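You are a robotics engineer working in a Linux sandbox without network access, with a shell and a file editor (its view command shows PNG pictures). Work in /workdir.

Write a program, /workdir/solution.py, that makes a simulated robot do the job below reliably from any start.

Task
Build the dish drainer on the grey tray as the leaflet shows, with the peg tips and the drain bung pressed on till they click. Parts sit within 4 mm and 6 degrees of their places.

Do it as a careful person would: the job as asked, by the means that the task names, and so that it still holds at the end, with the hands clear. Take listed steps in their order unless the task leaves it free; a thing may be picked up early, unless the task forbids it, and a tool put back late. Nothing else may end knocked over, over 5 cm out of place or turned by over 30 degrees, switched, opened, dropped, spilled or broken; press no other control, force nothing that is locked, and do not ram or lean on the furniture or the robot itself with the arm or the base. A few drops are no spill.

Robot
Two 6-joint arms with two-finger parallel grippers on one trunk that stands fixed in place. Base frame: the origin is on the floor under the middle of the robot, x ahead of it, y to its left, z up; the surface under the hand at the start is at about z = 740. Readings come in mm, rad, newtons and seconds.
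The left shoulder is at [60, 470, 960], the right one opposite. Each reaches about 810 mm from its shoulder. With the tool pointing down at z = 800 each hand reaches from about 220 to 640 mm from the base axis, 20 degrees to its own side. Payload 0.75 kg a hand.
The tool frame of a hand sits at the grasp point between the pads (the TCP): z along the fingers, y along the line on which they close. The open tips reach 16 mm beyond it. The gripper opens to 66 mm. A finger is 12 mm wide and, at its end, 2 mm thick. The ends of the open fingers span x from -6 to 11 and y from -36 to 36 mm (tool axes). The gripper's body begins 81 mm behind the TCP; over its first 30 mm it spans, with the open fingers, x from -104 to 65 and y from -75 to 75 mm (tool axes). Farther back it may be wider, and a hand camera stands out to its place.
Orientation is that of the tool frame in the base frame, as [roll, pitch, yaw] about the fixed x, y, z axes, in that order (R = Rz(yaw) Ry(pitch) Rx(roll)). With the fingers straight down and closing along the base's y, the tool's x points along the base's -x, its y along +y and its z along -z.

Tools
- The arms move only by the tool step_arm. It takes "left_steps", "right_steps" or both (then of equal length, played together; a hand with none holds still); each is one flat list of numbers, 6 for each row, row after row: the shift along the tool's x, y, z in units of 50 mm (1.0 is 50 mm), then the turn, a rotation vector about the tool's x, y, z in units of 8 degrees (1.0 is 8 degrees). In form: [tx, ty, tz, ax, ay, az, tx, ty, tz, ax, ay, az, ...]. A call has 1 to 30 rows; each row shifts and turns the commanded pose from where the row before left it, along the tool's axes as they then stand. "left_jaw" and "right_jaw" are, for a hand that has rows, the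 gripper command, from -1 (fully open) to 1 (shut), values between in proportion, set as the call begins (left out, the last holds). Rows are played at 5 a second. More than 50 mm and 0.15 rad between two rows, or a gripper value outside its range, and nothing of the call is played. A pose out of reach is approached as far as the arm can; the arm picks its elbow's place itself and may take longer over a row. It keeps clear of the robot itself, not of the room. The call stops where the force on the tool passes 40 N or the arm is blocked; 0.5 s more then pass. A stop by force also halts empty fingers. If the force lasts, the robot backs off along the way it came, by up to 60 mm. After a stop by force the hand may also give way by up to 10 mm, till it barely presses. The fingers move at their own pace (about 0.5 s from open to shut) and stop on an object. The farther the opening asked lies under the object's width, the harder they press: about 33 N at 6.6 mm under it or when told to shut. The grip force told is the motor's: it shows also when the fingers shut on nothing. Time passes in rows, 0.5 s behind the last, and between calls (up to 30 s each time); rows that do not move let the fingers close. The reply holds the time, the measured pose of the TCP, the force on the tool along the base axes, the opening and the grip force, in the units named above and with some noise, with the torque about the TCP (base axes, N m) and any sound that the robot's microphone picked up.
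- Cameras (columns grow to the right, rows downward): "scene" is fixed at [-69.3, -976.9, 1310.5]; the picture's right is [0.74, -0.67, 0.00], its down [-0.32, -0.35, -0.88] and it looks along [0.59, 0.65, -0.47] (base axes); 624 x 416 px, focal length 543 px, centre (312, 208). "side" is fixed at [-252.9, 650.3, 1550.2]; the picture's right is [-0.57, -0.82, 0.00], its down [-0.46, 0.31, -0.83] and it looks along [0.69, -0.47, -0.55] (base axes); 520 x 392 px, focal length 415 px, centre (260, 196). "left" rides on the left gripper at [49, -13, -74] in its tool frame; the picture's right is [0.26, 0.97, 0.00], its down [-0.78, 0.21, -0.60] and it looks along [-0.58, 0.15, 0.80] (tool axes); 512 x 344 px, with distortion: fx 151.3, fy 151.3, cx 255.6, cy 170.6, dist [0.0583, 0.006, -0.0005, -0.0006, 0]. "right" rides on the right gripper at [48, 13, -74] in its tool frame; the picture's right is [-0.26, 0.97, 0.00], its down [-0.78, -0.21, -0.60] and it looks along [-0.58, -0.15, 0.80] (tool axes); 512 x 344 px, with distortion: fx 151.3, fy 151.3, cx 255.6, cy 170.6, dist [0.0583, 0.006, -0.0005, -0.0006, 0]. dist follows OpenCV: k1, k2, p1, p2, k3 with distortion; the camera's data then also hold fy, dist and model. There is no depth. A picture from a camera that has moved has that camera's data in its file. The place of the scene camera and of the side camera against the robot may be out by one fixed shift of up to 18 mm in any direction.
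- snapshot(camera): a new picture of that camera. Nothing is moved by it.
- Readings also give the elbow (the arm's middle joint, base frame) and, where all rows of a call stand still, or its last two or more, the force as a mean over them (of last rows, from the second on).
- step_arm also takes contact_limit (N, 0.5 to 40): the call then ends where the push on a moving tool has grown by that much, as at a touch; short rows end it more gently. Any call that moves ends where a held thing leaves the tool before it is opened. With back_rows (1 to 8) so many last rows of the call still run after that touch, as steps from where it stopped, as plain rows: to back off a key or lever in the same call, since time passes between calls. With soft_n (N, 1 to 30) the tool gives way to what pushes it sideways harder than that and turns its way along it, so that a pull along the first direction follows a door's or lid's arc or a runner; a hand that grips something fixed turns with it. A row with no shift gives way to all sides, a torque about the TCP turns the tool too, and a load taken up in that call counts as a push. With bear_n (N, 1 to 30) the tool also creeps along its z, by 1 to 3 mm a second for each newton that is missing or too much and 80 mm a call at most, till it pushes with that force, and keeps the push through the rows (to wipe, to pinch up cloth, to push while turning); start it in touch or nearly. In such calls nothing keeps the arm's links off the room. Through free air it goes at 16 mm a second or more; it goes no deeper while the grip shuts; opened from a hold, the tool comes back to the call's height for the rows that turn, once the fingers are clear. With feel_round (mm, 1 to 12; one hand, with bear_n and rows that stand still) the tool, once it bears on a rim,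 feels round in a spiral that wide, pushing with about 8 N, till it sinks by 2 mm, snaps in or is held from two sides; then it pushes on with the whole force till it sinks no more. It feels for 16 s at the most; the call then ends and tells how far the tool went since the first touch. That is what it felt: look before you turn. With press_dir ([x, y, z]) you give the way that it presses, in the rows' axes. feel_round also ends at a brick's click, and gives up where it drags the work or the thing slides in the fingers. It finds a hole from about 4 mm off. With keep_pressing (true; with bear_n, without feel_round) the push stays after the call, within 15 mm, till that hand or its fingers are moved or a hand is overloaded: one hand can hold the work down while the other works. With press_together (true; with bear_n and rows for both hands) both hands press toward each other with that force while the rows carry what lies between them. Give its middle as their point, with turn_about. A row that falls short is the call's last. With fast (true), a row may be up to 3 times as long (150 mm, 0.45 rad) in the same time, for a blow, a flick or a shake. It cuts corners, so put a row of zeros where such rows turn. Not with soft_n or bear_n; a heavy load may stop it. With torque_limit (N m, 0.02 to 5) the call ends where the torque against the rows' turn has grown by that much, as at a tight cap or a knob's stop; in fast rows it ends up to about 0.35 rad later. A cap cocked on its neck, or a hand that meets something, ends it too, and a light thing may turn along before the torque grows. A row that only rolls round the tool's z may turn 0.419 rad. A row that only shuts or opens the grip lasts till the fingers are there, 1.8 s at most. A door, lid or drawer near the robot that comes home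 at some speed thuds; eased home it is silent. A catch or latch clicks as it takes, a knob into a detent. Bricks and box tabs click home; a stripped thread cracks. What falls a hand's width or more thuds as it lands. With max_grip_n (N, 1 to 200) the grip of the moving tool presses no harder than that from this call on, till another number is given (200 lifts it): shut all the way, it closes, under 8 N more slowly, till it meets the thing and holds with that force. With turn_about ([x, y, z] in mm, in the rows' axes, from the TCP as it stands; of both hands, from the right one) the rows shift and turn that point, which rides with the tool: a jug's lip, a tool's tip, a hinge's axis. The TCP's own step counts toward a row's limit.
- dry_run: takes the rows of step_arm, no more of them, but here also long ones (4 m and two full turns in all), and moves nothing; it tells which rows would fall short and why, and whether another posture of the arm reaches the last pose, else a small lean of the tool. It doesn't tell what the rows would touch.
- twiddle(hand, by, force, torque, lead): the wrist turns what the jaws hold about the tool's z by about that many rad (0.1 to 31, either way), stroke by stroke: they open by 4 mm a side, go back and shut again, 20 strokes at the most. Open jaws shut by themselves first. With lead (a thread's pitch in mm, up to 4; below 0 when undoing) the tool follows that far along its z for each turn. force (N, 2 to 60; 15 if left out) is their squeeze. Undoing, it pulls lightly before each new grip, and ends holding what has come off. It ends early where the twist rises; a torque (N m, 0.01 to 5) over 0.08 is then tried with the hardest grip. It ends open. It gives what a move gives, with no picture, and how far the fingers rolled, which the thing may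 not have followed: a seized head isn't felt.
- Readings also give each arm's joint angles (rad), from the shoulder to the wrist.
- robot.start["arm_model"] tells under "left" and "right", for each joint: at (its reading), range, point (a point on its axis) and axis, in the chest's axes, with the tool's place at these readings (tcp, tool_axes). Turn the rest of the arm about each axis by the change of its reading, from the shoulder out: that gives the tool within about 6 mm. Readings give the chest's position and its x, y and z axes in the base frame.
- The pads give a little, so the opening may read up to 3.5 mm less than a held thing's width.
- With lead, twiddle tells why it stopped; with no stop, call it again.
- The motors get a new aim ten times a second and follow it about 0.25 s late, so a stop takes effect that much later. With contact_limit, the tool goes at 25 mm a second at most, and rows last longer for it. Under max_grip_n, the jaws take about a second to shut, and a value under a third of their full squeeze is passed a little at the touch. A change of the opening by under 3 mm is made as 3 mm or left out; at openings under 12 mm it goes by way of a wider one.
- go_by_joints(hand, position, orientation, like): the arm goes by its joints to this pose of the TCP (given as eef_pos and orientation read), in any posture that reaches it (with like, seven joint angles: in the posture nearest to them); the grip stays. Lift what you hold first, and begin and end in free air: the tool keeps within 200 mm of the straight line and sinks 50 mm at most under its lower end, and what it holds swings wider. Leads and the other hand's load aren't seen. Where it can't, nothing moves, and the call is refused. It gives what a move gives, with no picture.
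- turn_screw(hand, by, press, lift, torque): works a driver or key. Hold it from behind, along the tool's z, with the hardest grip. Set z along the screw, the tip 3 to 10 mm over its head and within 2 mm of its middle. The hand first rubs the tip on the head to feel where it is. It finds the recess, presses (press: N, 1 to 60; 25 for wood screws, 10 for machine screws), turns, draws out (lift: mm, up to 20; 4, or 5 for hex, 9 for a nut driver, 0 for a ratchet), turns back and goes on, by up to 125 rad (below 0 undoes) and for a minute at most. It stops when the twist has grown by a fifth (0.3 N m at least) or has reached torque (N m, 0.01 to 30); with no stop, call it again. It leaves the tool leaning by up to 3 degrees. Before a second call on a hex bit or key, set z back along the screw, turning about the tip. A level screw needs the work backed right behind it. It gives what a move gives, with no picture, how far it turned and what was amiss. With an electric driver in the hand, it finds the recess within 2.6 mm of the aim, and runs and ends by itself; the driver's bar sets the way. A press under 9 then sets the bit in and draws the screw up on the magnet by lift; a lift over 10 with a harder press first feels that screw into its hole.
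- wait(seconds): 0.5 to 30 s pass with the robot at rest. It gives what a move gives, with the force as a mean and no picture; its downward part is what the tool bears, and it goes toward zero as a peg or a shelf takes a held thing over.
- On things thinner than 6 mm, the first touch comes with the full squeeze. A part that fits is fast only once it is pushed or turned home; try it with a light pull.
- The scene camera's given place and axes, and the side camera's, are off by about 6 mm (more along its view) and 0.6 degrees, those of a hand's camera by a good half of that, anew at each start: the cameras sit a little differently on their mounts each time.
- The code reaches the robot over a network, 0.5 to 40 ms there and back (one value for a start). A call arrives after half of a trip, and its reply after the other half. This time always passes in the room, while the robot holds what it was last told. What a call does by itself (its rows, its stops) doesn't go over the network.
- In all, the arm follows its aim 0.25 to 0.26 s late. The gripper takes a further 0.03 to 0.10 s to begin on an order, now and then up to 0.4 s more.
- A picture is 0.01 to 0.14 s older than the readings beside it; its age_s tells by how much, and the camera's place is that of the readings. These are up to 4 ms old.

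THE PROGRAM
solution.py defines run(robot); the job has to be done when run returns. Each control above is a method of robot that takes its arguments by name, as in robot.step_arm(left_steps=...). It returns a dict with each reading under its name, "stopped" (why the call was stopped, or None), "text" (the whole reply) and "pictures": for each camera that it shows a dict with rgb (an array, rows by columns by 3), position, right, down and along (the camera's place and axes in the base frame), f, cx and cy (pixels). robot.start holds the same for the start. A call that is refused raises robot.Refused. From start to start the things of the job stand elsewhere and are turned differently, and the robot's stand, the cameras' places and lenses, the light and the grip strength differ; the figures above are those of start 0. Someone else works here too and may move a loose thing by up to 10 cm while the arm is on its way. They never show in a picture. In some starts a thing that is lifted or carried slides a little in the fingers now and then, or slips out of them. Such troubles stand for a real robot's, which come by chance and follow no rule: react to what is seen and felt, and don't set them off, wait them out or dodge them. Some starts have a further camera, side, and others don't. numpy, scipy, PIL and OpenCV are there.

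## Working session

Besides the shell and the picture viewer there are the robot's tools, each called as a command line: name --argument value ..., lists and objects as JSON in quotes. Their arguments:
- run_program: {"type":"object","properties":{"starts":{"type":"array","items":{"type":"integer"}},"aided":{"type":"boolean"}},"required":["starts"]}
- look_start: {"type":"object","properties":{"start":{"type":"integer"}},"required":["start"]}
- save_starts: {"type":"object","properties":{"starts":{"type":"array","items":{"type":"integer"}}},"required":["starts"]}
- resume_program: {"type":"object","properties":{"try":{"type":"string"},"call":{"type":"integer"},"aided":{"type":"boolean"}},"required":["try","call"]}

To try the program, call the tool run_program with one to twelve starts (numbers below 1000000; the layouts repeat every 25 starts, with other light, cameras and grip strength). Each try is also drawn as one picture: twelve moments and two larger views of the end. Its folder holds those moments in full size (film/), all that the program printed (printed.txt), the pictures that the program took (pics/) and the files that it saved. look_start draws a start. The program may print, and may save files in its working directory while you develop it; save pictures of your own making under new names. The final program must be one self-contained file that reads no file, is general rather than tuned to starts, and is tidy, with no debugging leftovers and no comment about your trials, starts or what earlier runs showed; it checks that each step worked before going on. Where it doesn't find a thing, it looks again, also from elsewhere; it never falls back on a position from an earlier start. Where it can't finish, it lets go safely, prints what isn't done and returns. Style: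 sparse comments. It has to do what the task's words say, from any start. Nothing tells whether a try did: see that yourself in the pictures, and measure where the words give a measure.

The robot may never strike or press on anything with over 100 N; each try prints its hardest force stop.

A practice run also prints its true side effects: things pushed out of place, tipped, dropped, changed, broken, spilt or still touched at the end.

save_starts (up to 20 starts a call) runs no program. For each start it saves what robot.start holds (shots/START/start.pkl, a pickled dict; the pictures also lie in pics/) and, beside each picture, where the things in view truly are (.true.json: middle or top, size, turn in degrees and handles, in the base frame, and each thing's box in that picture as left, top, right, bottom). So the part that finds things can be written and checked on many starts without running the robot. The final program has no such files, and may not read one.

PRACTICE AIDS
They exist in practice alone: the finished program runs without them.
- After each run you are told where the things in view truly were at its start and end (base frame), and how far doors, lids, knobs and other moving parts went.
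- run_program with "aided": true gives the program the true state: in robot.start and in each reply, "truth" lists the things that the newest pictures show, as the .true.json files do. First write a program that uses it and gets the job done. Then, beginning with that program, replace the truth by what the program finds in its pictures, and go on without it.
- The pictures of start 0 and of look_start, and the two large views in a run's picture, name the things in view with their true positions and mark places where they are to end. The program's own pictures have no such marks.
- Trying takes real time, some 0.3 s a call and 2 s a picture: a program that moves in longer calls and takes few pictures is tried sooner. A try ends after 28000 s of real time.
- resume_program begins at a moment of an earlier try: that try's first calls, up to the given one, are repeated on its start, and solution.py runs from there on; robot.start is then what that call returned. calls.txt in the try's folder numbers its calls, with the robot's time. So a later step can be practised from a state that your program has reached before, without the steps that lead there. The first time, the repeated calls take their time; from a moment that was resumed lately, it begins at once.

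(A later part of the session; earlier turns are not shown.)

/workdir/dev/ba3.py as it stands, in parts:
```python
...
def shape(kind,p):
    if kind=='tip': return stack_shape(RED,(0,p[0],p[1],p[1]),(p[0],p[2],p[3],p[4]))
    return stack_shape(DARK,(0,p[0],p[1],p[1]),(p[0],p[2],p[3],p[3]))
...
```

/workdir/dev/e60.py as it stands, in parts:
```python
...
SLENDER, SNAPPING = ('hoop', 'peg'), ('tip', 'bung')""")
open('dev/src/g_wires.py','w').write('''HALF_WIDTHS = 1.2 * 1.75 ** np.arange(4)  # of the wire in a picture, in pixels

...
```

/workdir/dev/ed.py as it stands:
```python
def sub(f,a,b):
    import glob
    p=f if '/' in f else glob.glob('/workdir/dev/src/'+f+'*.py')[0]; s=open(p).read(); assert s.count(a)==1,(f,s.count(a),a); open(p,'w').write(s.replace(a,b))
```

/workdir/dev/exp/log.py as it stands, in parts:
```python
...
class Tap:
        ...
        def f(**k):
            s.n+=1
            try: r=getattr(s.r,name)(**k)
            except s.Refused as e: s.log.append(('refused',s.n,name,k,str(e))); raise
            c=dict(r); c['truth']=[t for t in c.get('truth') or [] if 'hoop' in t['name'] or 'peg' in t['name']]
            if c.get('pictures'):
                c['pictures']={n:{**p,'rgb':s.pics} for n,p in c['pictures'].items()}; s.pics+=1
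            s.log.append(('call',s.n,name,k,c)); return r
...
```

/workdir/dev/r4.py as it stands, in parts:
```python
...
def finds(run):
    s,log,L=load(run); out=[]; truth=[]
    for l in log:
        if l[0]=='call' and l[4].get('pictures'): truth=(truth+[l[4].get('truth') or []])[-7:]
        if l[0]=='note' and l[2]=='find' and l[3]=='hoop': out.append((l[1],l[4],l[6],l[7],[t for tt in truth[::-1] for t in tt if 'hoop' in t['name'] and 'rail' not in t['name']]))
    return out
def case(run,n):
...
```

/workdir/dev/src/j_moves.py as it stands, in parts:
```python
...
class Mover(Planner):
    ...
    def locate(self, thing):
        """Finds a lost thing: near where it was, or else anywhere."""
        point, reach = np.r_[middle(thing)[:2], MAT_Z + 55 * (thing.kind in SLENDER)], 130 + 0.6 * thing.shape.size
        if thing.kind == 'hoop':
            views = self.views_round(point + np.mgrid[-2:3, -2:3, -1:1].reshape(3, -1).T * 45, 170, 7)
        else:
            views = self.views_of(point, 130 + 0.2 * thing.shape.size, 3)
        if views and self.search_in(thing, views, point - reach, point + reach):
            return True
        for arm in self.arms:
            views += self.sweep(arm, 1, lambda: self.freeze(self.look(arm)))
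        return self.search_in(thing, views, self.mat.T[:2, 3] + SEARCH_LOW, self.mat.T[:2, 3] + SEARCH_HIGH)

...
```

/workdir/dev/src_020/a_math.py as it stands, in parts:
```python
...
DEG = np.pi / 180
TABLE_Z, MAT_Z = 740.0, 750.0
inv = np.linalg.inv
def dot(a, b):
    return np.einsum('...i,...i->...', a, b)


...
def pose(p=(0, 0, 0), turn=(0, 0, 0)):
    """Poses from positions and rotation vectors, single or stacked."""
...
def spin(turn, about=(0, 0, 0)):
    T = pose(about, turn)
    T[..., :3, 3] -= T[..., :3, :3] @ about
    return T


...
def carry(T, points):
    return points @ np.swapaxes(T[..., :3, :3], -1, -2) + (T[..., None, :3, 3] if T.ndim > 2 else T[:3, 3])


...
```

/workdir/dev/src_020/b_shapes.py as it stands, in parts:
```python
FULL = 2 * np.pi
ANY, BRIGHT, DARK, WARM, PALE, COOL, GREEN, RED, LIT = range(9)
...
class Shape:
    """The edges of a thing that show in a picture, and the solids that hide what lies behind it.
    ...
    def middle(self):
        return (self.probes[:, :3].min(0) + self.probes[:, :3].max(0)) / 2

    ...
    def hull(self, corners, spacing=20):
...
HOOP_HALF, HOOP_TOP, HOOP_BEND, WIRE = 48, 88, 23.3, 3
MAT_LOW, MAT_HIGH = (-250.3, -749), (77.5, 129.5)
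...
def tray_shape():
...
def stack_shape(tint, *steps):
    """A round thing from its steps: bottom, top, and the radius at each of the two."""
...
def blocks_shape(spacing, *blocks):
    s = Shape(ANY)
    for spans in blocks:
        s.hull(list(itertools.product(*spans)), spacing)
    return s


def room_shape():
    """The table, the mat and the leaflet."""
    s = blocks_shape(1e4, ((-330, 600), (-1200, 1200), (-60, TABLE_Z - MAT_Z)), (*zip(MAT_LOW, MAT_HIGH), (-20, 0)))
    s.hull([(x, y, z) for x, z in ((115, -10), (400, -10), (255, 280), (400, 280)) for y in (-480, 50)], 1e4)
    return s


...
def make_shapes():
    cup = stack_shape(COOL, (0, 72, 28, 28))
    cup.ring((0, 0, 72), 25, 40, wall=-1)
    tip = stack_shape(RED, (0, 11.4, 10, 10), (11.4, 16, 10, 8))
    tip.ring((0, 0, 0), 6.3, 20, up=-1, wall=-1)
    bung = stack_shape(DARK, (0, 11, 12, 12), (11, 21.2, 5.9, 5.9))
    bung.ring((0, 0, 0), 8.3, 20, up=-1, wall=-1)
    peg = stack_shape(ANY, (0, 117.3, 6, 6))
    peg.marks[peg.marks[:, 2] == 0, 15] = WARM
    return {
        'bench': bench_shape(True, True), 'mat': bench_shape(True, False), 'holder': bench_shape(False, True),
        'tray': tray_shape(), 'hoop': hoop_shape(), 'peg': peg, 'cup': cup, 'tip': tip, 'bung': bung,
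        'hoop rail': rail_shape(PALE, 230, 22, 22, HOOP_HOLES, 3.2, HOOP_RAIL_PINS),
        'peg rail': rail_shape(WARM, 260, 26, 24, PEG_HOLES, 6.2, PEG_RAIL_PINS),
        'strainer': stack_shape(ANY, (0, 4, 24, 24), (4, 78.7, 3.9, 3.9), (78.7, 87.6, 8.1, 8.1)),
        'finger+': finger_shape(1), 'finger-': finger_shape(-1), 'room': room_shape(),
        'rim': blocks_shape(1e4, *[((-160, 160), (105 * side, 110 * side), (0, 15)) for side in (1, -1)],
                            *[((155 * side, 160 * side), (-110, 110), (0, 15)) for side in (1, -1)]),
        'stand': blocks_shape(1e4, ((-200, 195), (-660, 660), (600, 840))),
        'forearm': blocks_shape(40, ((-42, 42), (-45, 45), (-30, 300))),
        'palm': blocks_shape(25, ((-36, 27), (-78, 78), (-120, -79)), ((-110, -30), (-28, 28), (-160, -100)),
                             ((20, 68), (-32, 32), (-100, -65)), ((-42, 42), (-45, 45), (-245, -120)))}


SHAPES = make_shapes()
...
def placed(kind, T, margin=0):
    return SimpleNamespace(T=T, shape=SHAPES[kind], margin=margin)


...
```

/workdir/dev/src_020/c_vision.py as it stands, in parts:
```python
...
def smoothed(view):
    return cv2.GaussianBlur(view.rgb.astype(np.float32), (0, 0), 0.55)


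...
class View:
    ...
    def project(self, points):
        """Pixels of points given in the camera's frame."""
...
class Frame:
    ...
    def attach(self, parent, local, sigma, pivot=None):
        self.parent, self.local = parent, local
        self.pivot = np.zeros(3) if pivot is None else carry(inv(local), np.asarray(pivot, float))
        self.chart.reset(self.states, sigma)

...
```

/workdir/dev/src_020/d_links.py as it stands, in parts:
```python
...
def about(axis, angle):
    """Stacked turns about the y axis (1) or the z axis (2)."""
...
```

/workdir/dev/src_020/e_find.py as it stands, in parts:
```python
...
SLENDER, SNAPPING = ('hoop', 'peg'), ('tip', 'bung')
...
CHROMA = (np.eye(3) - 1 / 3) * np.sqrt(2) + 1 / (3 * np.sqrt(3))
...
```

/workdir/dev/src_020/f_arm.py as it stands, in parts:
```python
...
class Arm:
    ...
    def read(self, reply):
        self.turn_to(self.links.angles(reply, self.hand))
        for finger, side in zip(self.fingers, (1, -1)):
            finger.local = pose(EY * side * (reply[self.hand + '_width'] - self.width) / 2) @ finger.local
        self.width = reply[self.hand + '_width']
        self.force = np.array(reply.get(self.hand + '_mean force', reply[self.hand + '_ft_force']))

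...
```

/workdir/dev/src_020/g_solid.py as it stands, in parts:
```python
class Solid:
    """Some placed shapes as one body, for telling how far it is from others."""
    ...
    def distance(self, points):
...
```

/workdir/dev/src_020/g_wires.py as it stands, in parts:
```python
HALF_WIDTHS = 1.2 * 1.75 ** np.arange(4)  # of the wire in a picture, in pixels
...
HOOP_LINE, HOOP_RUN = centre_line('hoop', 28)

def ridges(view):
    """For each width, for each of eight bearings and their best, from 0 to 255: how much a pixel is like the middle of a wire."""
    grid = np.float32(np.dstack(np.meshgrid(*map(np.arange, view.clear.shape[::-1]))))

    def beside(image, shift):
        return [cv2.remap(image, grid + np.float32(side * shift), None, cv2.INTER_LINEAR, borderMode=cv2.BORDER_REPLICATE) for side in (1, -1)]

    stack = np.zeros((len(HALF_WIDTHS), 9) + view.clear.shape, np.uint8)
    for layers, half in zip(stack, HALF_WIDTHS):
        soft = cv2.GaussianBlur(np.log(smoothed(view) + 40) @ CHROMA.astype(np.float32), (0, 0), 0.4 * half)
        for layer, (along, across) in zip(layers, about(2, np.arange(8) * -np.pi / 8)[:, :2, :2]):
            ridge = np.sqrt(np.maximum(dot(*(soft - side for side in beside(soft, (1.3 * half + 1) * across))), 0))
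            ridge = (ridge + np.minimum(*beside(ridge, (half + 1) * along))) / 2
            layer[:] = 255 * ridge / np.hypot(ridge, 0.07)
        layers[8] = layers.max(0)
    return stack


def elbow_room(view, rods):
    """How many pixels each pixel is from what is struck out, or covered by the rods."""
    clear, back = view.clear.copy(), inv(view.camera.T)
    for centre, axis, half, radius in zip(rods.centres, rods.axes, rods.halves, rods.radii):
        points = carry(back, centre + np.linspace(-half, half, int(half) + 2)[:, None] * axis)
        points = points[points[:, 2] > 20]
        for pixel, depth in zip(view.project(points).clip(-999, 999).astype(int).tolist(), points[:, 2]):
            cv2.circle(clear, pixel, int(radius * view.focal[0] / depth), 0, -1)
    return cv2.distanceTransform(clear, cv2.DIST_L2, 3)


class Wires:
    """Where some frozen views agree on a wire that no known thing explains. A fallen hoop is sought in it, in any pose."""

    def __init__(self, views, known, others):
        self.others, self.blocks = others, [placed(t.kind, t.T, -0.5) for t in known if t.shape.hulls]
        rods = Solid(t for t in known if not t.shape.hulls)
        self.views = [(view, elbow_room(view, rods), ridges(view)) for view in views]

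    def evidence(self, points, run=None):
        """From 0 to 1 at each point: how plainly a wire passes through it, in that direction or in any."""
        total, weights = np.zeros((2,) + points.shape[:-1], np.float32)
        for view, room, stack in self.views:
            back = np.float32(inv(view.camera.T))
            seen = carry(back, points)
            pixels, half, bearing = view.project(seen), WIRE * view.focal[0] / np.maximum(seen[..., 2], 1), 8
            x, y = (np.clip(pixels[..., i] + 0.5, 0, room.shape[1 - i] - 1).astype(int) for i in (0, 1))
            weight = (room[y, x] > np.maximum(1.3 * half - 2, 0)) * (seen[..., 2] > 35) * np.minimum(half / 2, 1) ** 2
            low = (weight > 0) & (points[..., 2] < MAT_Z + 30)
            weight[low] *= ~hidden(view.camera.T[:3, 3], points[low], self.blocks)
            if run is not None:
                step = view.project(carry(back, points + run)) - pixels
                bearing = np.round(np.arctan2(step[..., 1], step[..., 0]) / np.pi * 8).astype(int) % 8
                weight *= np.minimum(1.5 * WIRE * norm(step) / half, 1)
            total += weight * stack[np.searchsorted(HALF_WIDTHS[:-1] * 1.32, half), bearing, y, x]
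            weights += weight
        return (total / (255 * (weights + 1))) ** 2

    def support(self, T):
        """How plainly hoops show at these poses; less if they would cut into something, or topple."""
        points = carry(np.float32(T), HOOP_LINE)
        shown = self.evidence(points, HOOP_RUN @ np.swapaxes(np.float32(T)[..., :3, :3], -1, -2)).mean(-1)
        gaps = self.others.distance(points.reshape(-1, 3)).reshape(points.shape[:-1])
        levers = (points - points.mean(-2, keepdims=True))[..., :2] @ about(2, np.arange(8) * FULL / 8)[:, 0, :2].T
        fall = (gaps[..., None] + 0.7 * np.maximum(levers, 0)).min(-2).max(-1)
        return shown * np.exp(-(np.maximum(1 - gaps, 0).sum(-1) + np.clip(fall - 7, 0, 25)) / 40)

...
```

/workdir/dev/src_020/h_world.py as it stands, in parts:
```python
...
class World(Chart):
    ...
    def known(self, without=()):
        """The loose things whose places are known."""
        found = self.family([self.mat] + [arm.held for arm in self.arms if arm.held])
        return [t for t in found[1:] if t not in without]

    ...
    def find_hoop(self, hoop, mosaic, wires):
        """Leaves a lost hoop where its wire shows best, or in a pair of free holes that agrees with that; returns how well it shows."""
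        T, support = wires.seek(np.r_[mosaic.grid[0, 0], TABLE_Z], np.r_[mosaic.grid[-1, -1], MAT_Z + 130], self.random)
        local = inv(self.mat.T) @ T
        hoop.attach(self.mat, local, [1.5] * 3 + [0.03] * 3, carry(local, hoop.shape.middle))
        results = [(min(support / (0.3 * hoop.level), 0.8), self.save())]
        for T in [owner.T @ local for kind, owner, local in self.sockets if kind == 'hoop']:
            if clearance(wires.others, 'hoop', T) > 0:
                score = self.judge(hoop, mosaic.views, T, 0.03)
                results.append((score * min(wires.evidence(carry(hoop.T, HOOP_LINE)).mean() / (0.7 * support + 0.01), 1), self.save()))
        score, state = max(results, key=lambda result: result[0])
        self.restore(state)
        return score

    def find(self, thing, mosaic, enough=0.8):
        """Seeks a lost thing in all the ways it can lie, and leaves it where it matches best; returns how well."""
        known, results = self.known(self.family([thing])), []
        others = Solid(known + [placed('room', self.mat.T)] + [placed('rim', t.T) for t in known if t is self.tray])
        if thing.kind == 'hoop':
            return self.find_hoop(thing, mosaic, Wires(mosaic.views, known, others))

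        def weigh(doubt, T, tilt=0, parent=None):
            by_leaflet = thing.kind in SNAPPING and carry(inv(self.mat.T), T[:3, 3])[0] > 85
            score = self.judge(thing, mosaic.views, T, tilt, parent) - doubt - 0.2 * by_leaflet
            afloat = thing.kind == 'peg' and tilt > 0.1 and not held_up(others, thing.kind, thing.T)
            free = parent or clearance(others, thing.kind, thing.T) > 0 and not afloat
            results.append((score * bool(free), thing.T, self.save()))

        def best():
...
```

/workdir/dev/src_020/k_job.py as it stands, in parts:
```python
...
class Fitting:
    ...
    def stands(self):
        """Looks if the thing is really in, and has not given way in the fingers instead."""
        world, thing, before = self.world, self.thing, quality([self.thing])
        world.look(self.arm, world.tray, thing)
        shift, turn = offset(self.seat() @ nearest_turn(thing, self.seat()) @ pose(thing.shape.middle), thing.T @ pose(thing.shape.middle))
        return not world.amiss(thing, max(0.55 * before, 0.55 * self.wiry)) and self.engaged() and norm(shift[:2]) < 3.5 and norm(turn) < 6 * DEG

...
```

View /workdir/dev/v/a.png

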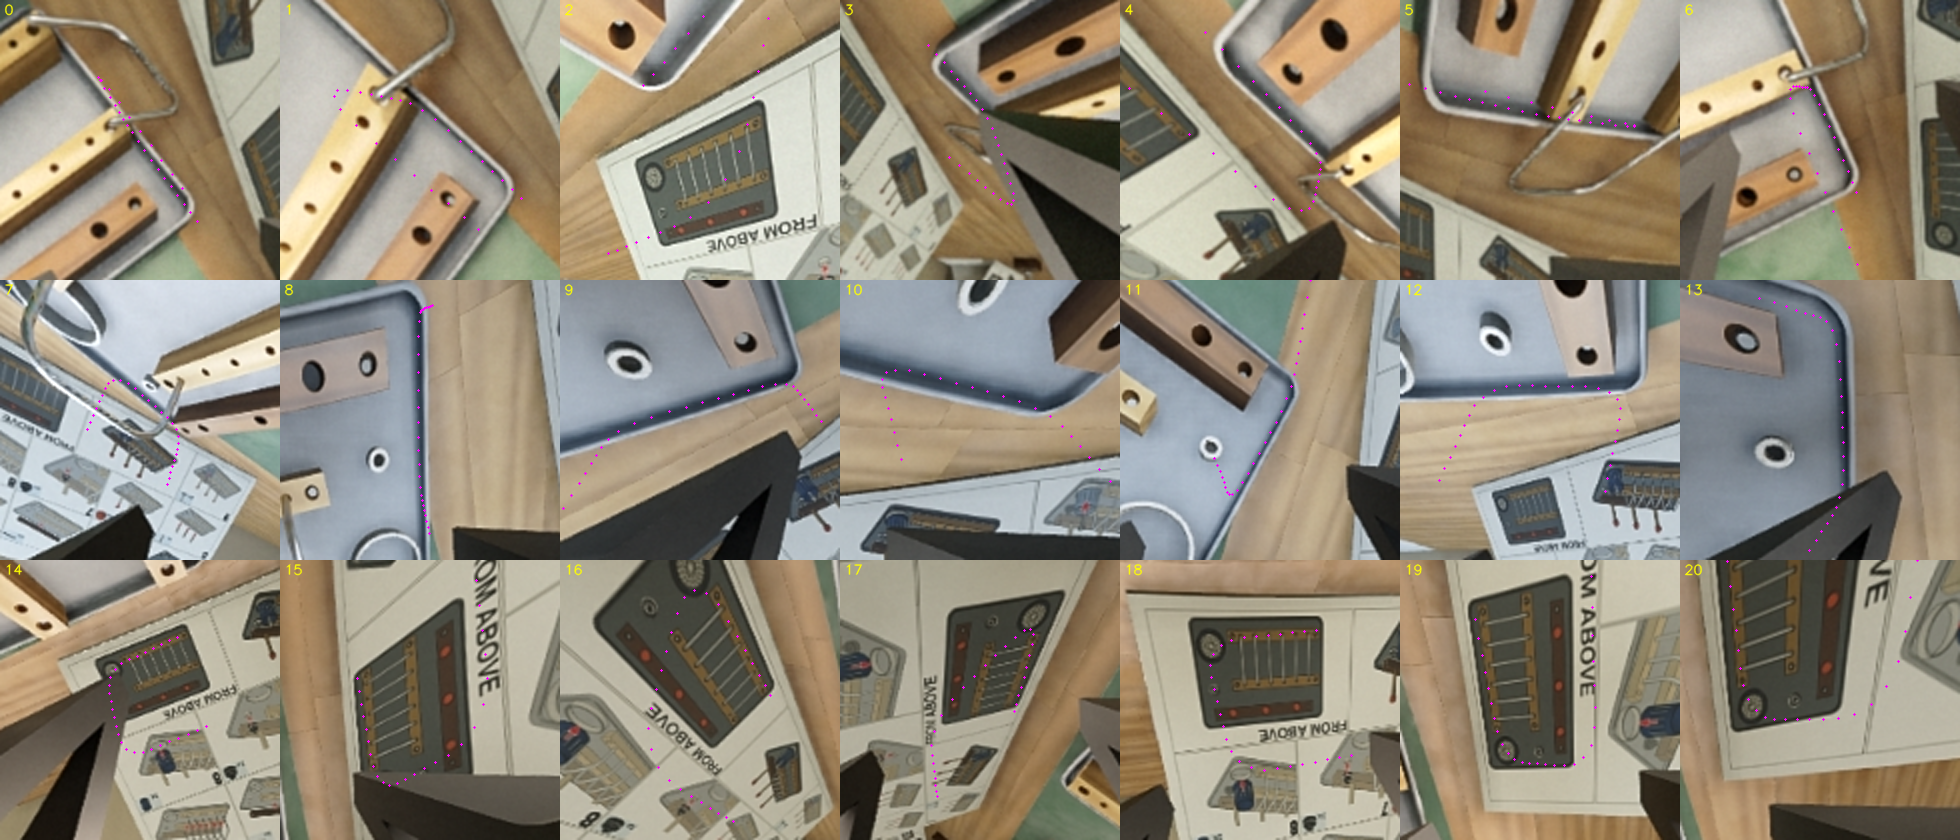

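```bash
cd /workdir; cat > dev/e61.py <<'EOF'
from ed import *
s=open('dev/src/g_wires.py').read()
a=s.index('def ridges'); b=s.index('    def evidence')
s=s[:a]+'''def ridges(view):
    """For each width, for each of eight bearings and their best, from 0 to 255: how much a pixel is like the middle of a lone wire."""
    grid = np.float32(np.dstack(np.meshgrid(*map(np.arange, view.clear.shape[::-1]))))

    def beside(image, shift):
        return [cv2.remap(image, grid + np.float32(side * shift), None, cv2.INTER_LINEAR, borderMode=cv2.BORDER_REPLICATE) for side in (1, -1)]

    stack = []
    for half in HALF_WIDTHS:
        soft, layers = cv2.GaussianBlur(np.log(smoothed(view) + 40) @ CHROMA.astype(np.float32), (0, 0), 0.4 * half), []
        for along, across in about(2, np.arange(8) * -np.pi / 8)[:, :2, :2]:
            ridge = np.sqrt(np.maximum(dot(*(soft - side for side in beside(soft, (1.3 * half + 1) * across))), 0))
            ridge = (ridge + np.minimum(*beside(ridge, (half + 1) * along))) / 2
            layers.append(ridge / np.hypot(ridge, 0.07))
        layers.append(np.max(layers, 0))
        busy, area = (cv2.GaussianBlur(np.float32(image * view.clear), (0, 0), 2 * half + 4) for image in (layers[-1], 1))
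        stack.append(np.uint8(255 * np.clip(2 - 2.5 * busy / (area + 0.05), 0, 1) * layers))
    return np.array(stack)


def margins(view, balls):
    """How far each pixel is from what is struck out, or covered by the balls."""
    clear, seen = view.clear.copy(), carry(inv(view.camera.T), balls[:, :3])
    for pixel, depth, radius in zip(view.project(seen).clip(-999, 999).astype(int).tolist(), seen[:, 2], balls[:, 3]):
        if depth > 20:
            cv2.circle(clear, pixel, int(radius * view.focal[0] / depth), 0, -1)
    return cv2.distanceTransform(clear, cv2.DIST_L2, 3)


def climb(T, score, step, random):
    """Nudges hoops at random for as long as that raises their scores; returns them, the best first."""
    values = score(T)
    for _ in range(25):
        shift, turn = random.normal(size=(2, len(T), 3)) * step * random.random((len(T), 1))
        tried = pose(shift) @ T @ spin(turn / 40, HOOP_LINE.mean(0))
        new = score(tried)
        T, values = np.where((new > values)[:, None, None], tried, T), np.maximum(new, values)
    return T[np.argsort(-values)]


class Wires:
    """Where some frozen views agree on a wire that no known thing explains. A fallen hoop is sought in it, in any pose."""

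    def __init__(self, views, known, table):
        trays = [t for t in known if t.kind == 'tray']
        self.others = Solid(known + [table] + [placed('rim', t.T) for t in trays])
        self.blocks = [placed(t.kind, t.T, -0.5) for t in known if t.shape.hulls]
        balls = Solid([t for t in known if t.kind in SLENDER] + [placed('tray walls', t.T) for t in trays]).probes
        self.views = [(view, margins(view, balls), ridges(view)) for view in views]

'''+s[b:]
s=s.replace("return (total / (255 * (weights + 1))) ** 2","return (total / 255 + 0.25) / (weights + 1)")
a=s.index('    def support')
s=s[:a]+'''    def gaps(self, points):
        return self.others.distance(points.reshape(-1, 3)).reshape(points.shape[:-1]) - WIRE

    def shown(self, T):
        return self.evidence(carry(np.float32(T), HOOP_LINE), HOOP_RUN @ np.swapaxes(np.float32(T)[..., :3, :3], -1, -2)).mean(-1) ** 2

    def support(self, T):
        """How plainly hoops show at these poses; less if they would cut into something, or topple."""
        points = carry(T, HOOP_LINE)
        levers = (points - points.mean(-2, keepdims=True))[..., :2] @ about(2, np.arange(8) * FULL / 8)[:, 0, :2].T
        gaps = self.gaps(points)
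        fall = (gaps[..., None] + 0.7 * np.maximum(levers, 0)).min(-2).max(-1)
        return self.shown(T) * np.exp(-(np.maximum(-2 - gaps, 0).sum(-1) + np.clip(fall - 4, 0, 25)) / 40)

    def seek(self, low, high, random, cell=3):
        """The likeliest pose of a hoop between two corners, and its support."""
        grid = np.moveaxis(np.mgrid[low[0]:high[0]:cell, low[1]:high[1]:cell, low[2]:high[2]:cell], 0, -1).astype(np.float32)
        sharp = np.array([self.evidence(slab) * np.clip(self.gaps(slab) / 4 + 1.5, 0, 1) for slab in grid])
        wide = ndimage.gaussian_filter(ndimage.maximum_filter(sharp, 3), 1)

        def along(field):
            def score(T):
                cells = ((carry(np.float32(T), HOOP_LINE) - low) / cell + 0.5).astype(int).clip(0, np.subtract(field.shape, 1))
                return field[tuple(cells.T)].mean(0)
            return score

        share, count = sharp.ravel().astype(float) ** 8 + 1e-12, 200000
        T = pose(turn=Rotation.random(count, random_state=random).as_rotvec())
        T[:, :3, 3] = random.choice(grid.reshape(-1, 3), count, p=share / share.sum()) - dot(T[:, :3, :3], random.choice(HOOP_LINE, count)[:, None])
        for score, step, keep in ((along(wide), 5, 4000), (along(wide), 2.5, 2000), (along(sharp), 2, 1000), (self.support, 2, 150), (self.support, 1, 40)):
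            T = T[np.argsort(-score(T))[:3 * keep]]
            unlike = np.unique((carry(T, HOOP_LINE[::9]).reshape(len(T), -1) / (3 * step)).round(), axis=0, return_index=True)[1]
            T = climb(T[np.sort(unlike)[:keep]], score, step, random)
        return T[0], self.support(T[0])

    def settled(self, start, random):
        """The nearest pose in which a hoop rests on what is under it. One with a foot in a hole is left as it is."""
        probes = SHAPES['hoop'].probes[:, :3]
        before = carry(start, probes)

        def ease(T):
            points = carry(T, probes)
            return -(dot(points - before, points - before) + 14 * points[..., 2]).mean(-1) - 20 * np.minimum(self.gaps(points), 0).min(-1) ** 2

        T = np.array([start] * 30)
        for step in (2, 1, 0.5, 0.3) if self.gaps(before).min() > -5 else ():
            T = climb(T[np.arange(30) % 3], ease, step, random)
        return T[0]
'''
open('dev/src/g_wires.py','w').write(s)
sub('b_','''def room_shape():
    """The table, the mat and the leaflet."""
    s = blocks_shape(1e4, ((-330, 600), (-1200, 1200), (-60, TABLE_Z - MAT_Z)), (*zip(MAT_LOW, MAT_HIGH), (-20, 0)))
    s.hull([(x, y, z) for x, z in ((115, -10), (400, -10), (255, 280), (400, 280)) for y in (-480, 50)], 1e4)
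    return s
''','''def room_shape(leaflet):
    """The table and the mat, with or without a space in which the leaflet stands."""
    s = blocks_shape(1e4, ((-330, 600), (-1200, 1200), (-60, TABLE_Z - MAT_Z)), (*zip(MAT_LOW, MAT_HIGH), (-20, 0)))
    if leaflet:
        s.hull([(x, y, z) for x, z in ((115, -10), (400, -10), (255, 280), (400, 280)) for y in (-480, 50)], 1e4)
    return s


def walls_shape(tray):
    """Balls that cover the tray's low walls, which look much like wires."""
    s, tops = Shape(ANY), tray.marks[tray.marks[:, 2] > 12, :3]
    s.probes = np.c_[tops * (0.99, 0.985, 0.65), np.full(len(tops), 6)]
    return s
''')
sub('b_',"'room': room_shape(),","'room': room_shape(True), 'table': room_shape(False),")
sub('b_',"'tray': tray_shape(), 'hoop'","'tray': tray, 'tray walls': walls_shape(tray), 'hoop'")
sub('b_',"    cup = stack_shape(COOL, (0, 72, 28, 28))","    tray = tray_shape()\n    cup = stack_shape(COOL, (0, 72, 28, 28))")
sub('h_',"""        others = Solid(known + [placed('room', self.mat.T)] + [placed('rim', t.T) for t in known if t is self.tray])
        if thing.kind == 'hoop':
            return self.find_hoop(thing, mosaic, Wires(mosaic.views, known, others))
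""","""        if thing.kind == 'hoop':
            return self.find_hoop(thing, mosaic, Wires(mosaic.views, known, placed('table', self.mat.T)))
        others = Solid(known + [placed('room', self.mat.T)] + [placed('rim', t.T) for t in known if t is self.tray])
""")
sub('h_',"""        local = inv(self.mat.T) @ T
        hoop.attach(self.mat, local, [1.5] * 3 + [0.03] * 3,""","""        local = inv(self.mat.T) @ wires.settled(T, self.random)
        hoop.attach(self.mat, local, [1.5, 1.5, 0.4, 0.01, 0.01, 0.02],""")
sub('h_',"wires.evidence(carry(hoop.T, HOOP_LINE)).mean() / (0.7 * support + 0.01)","wires.shown(hoop.T) / (0.7 * support + 0.01)")
EOF
python dev/e61.py; cat > dev/r7.py <<'EOF'
from r4 import *
ALL=[(run,f[0]) for run in sorted(glob.glob('runs/020_start*')) for f in finds(run) if f[3]==7]
ALL=[a for a in ALL if a not in [('runs/020_start206',k) for k in (230,262,295,375)]+[('runs/020_start223',338),('runs/020_start205',364),('runs/020_start205',409)]]
if len(sys.argv)>2: ALL=[('runs/'+a.split(':')[0].replace('_','_start'),int(a.split(':')[1])) for a in sys.argv[2:]]
for run,n in ALL[int(sys.argv[1])::2]:
    w,t,V,T0,(c,tilt)=case(run,n); t0=time.time(); p=middle(t)
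    m=Wires(V,w.known([t]),placed('table',w.mat.T)); T,s=m.seek(np.r_[p[:2]-190,740],np.r_[p[:2]+190,880],w.random); S=m.settled(T,w.random)
    print(run[-3:],n,f'{time.time()-t0:.0f}s {s:.2f} old {m.support(T0):.2f}',(carry(T,t.shape.middle)-c).round(),(carry(S,t.shape.middle)-c).round(1),f'tilt {np.arccos(T[2,2])/DEG:.0f} {np.arccos(S[2,2])/DEG:.0f} true {tilt}',carry(T,t.shape.middle).round(),flush=True)
EOF
python dev/r7.py 0 > /tmp/a0 2>&1 & python dev/r7.py 1 > /tmp/a1 2>&1; wait; cat /tmp/a0 /tmp/a1 | sort
```

```text
200 218 12s 0.49 old 0.49 [ 1. -1.  4.] [ 0.7 -1.5  2.4] tilt 89 90 true 90 [507. -48. 779.]
200 263 12s 0.36 old 0.35 [ 1. -1.  4.] [ 1.9 -0.7  1.5] tilt 84 83 true 83 [521. -71. 779.]
200 382 12s 0.42 old 0.43 [1. 0. 3.] [1.3 0.  1.1] tilt 82 81 true 83 [541. -42. 779.]
200 429 12s 0.19 old 0.04 [ 105. -200.  -43.] [ 104.9 -199.9  -46.4] tilt 108 102 true 24 [ 662. -116.  765.]
201 179 11s 0.45 old 0.44 [1. 0. 3.] [1.1 0.4 1.8] tilt 92 91 true 90 [ 507. -102.  771.]
201 223 11s 0.47 old 0.48 [ 1. -0.  4.] [0.7 0.1 0.8] tilt 91 90 true 90 [ 500. -108.  773.]
201 286 11s 0.65 old 0.65 [0. 0. 3.] [-0.1  0.4  0.5] tilt 91 90 true 90 [ 474. -441.  756.]
201 327 10s 0.22 old 0.16 [ 2.  0. 14.] [ 2.4  0.1 14. ] tilt 3 3 true 0 [542. 115. 814.]
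201 491 11s 0.29 old 0.05 [1. 2. 3.] [1.2 2.1 0.5] tilt 91 90 true 90 [ 358. -295.  770.]
202 220 11s 0.54 old 0.53 [ 1. -0.  5.] [1.1 0.  4.1] tilt 92 90 true 90 [506. -52. 780.]
202 348 11s 0.47 old 0.48 [ 1. -0.  5.] [ 0.6 -0.6  3.9] tilt 91 90 true 90 [383.  84. 769.]
203 229 11s 0.46 old 0.44 [-1. -1.  3.] [-0.9 -1.4  0.8] tilt 1 1 true 0 [530. -63. 799.]
203 313 11s 0.60 old 0.61 [-1. -1.  3.] [-0.8 -0.5  1.1] tilt 91 90 true 90 [537. -37. 778.]
203 361 11s 0.46 old 0.46 [ 0.  1. -1.] [0.2 0.6 0.1] tilt 1 0 true 0 [526.  71. 817.]
203 405 10s 0.36 old 0.39 [ 0. -2.  1.] [ 0.  -3.3  0.9] tilt 56 56 true 56 [525.  84. 815.]
205 226 11s 0.22 old 0.34 [-1. -6.  9.] [-0.9 -6.2  4.3] tilt 89 90 true 90 [554.  -8. 784.]
205 273 11s 0.53 old 0.52 [ 1. -1.  2.] [ 1.9 -1.4  0.3] tilt 82 82 true 83 [524. -42. 778.]
205 328 11s 0.40 old 0.40 [ 0.  0. -1.] [ 0.1  0.5 -1.3] tilt 1 1 true 0 [560.  63. 817.]
205 438 11s 0.37 old 0.38 [-2. -1.  4.] [-1.6 -1.2 -0.7] tilt 96 90 true 90 [553.  -2. 779.]
206 191 11s 0.38 old 0.08 [3. 0. 3.] [3.6 0.9 0.4] tilt 125 120 true 122 [608. -20. 768.]
206 341 11s 0.35 old 0.34 [1. 1. 3.] [0.9 0.3 0.5] tilt 88 88 true 88 [482.  82. 774.]
207 188 10s 0.35 old 0.32 [ 1. -2.  5.] [ 0.5 -2.1  1. ] tilt 84 82 true 83 [489. -91. 775.]
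207 288 11s 0.57 old 0.58 [ 0. -1.  5.] [-0.  -1.5  1.4] tilt 92 90 true 90 [529. -36. 780.]
207 367 11s 0.22 old 0.14 [-0. -0.  2.] [-0.4 -0.2  1.7] tilt 8 8 true 3 [561.  73. 802.]
207 455 13s 0.51 old 0.52 [-0.  1. -2.] [-0.4  0.1 -0.2] tilt 1 2 true 0 [570.  97. 816.]
211 225 13s 0.48 old 0.46 [ 1. -2.  3.] [ 1.2 -1.5  0.8] tilt 91 90 true 90 [582.  94. 778.]
211 274 12s 0.34 old 0.35 [ -35. -162.  -24.] [ -35.3 -161.5  -31.3] tilt 87 87 true 3 [579. 120. 776.]
211 359 13s 0.17 old 0.02 [ 159. -167.  731.] [ 159.4 -167.   723.9] tilt 94 94 true 95 [ 351. -146.  799.]
212 183 14s 0.32 old 0.33 [ 2. -1.  3.] [ 2.7 -0.7  1.3] tilt 77 80 true 81 [ 448. -118.  779.]
212 262 13s 0.41 old 0.42 [ 0. -1.  4.] [ 0.4 -1.1  1.3] tilt 91 90 true 90 [496.  -8. 779.]
212 308 12s 0.42 old 0.42 [ 1. -0.  1.] [ 2.4 -2.7  0.4] tilt 23 25 true 24 [ 397. -133.  809.]
212 387 13s 0.38 old 0.41 [ 0. -1.  3.] [-0.7 -0.3  1.1] tilt 98 95 true 93 [508.  54. 781.]
212 436 13s 0.33 old 0.27 [ -91. -159.   17.] [ -91.1 -157.3   12.3] tilt 114 113 true 90 [408. -61. 795.]
214 310 13s 0.23 old 0.11 [-118.    9.  -22.] [-117.8    8.9  -25.2] tilt 135 129 true 0 [ 298. -132.  779.]
214 354 14s 0.53 old 0.53 [ 0. -2.  4.] [ 0.1 -2.2  2.3] tilt 90 90 true 90 [518. -10. 779.]
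219 265 14s 0.40 old 0.40 [-3.  0.  4.] [-2.6  0.1  1.3] tilt 84 87 true 87 [482.  85. 777.]
219 308 14s 0.36 old 0.36 [-1.  1.  5.] [-1.1  1.5  1.3] tilt 88 86 true 87 [484.  85. 778.]
219 455 14s 0.20 old 0.10 [-4.  3.  7.] [-3.5  3.4  6.8] tilt 17 17 true 3 [480. -94. 808.]
223 250 18s 0.28 old 0.25 [-3. -2.  4.] [-4.9 -1.6  1.9] tilt 97 94 true 95 [393. -31. 765.]
223 293 15s 0.33 old 0.31 [1. 0. 4.] [0.7 0.2 1.5] tilt 91 92 true 94 [397. -28. 765.]
223 386 15s 0.50 old 0.50 [ 0.  1. -1.] [0.8 0.2 0.2] tilt 2 0 true 0 [585.  92. 817.]
```

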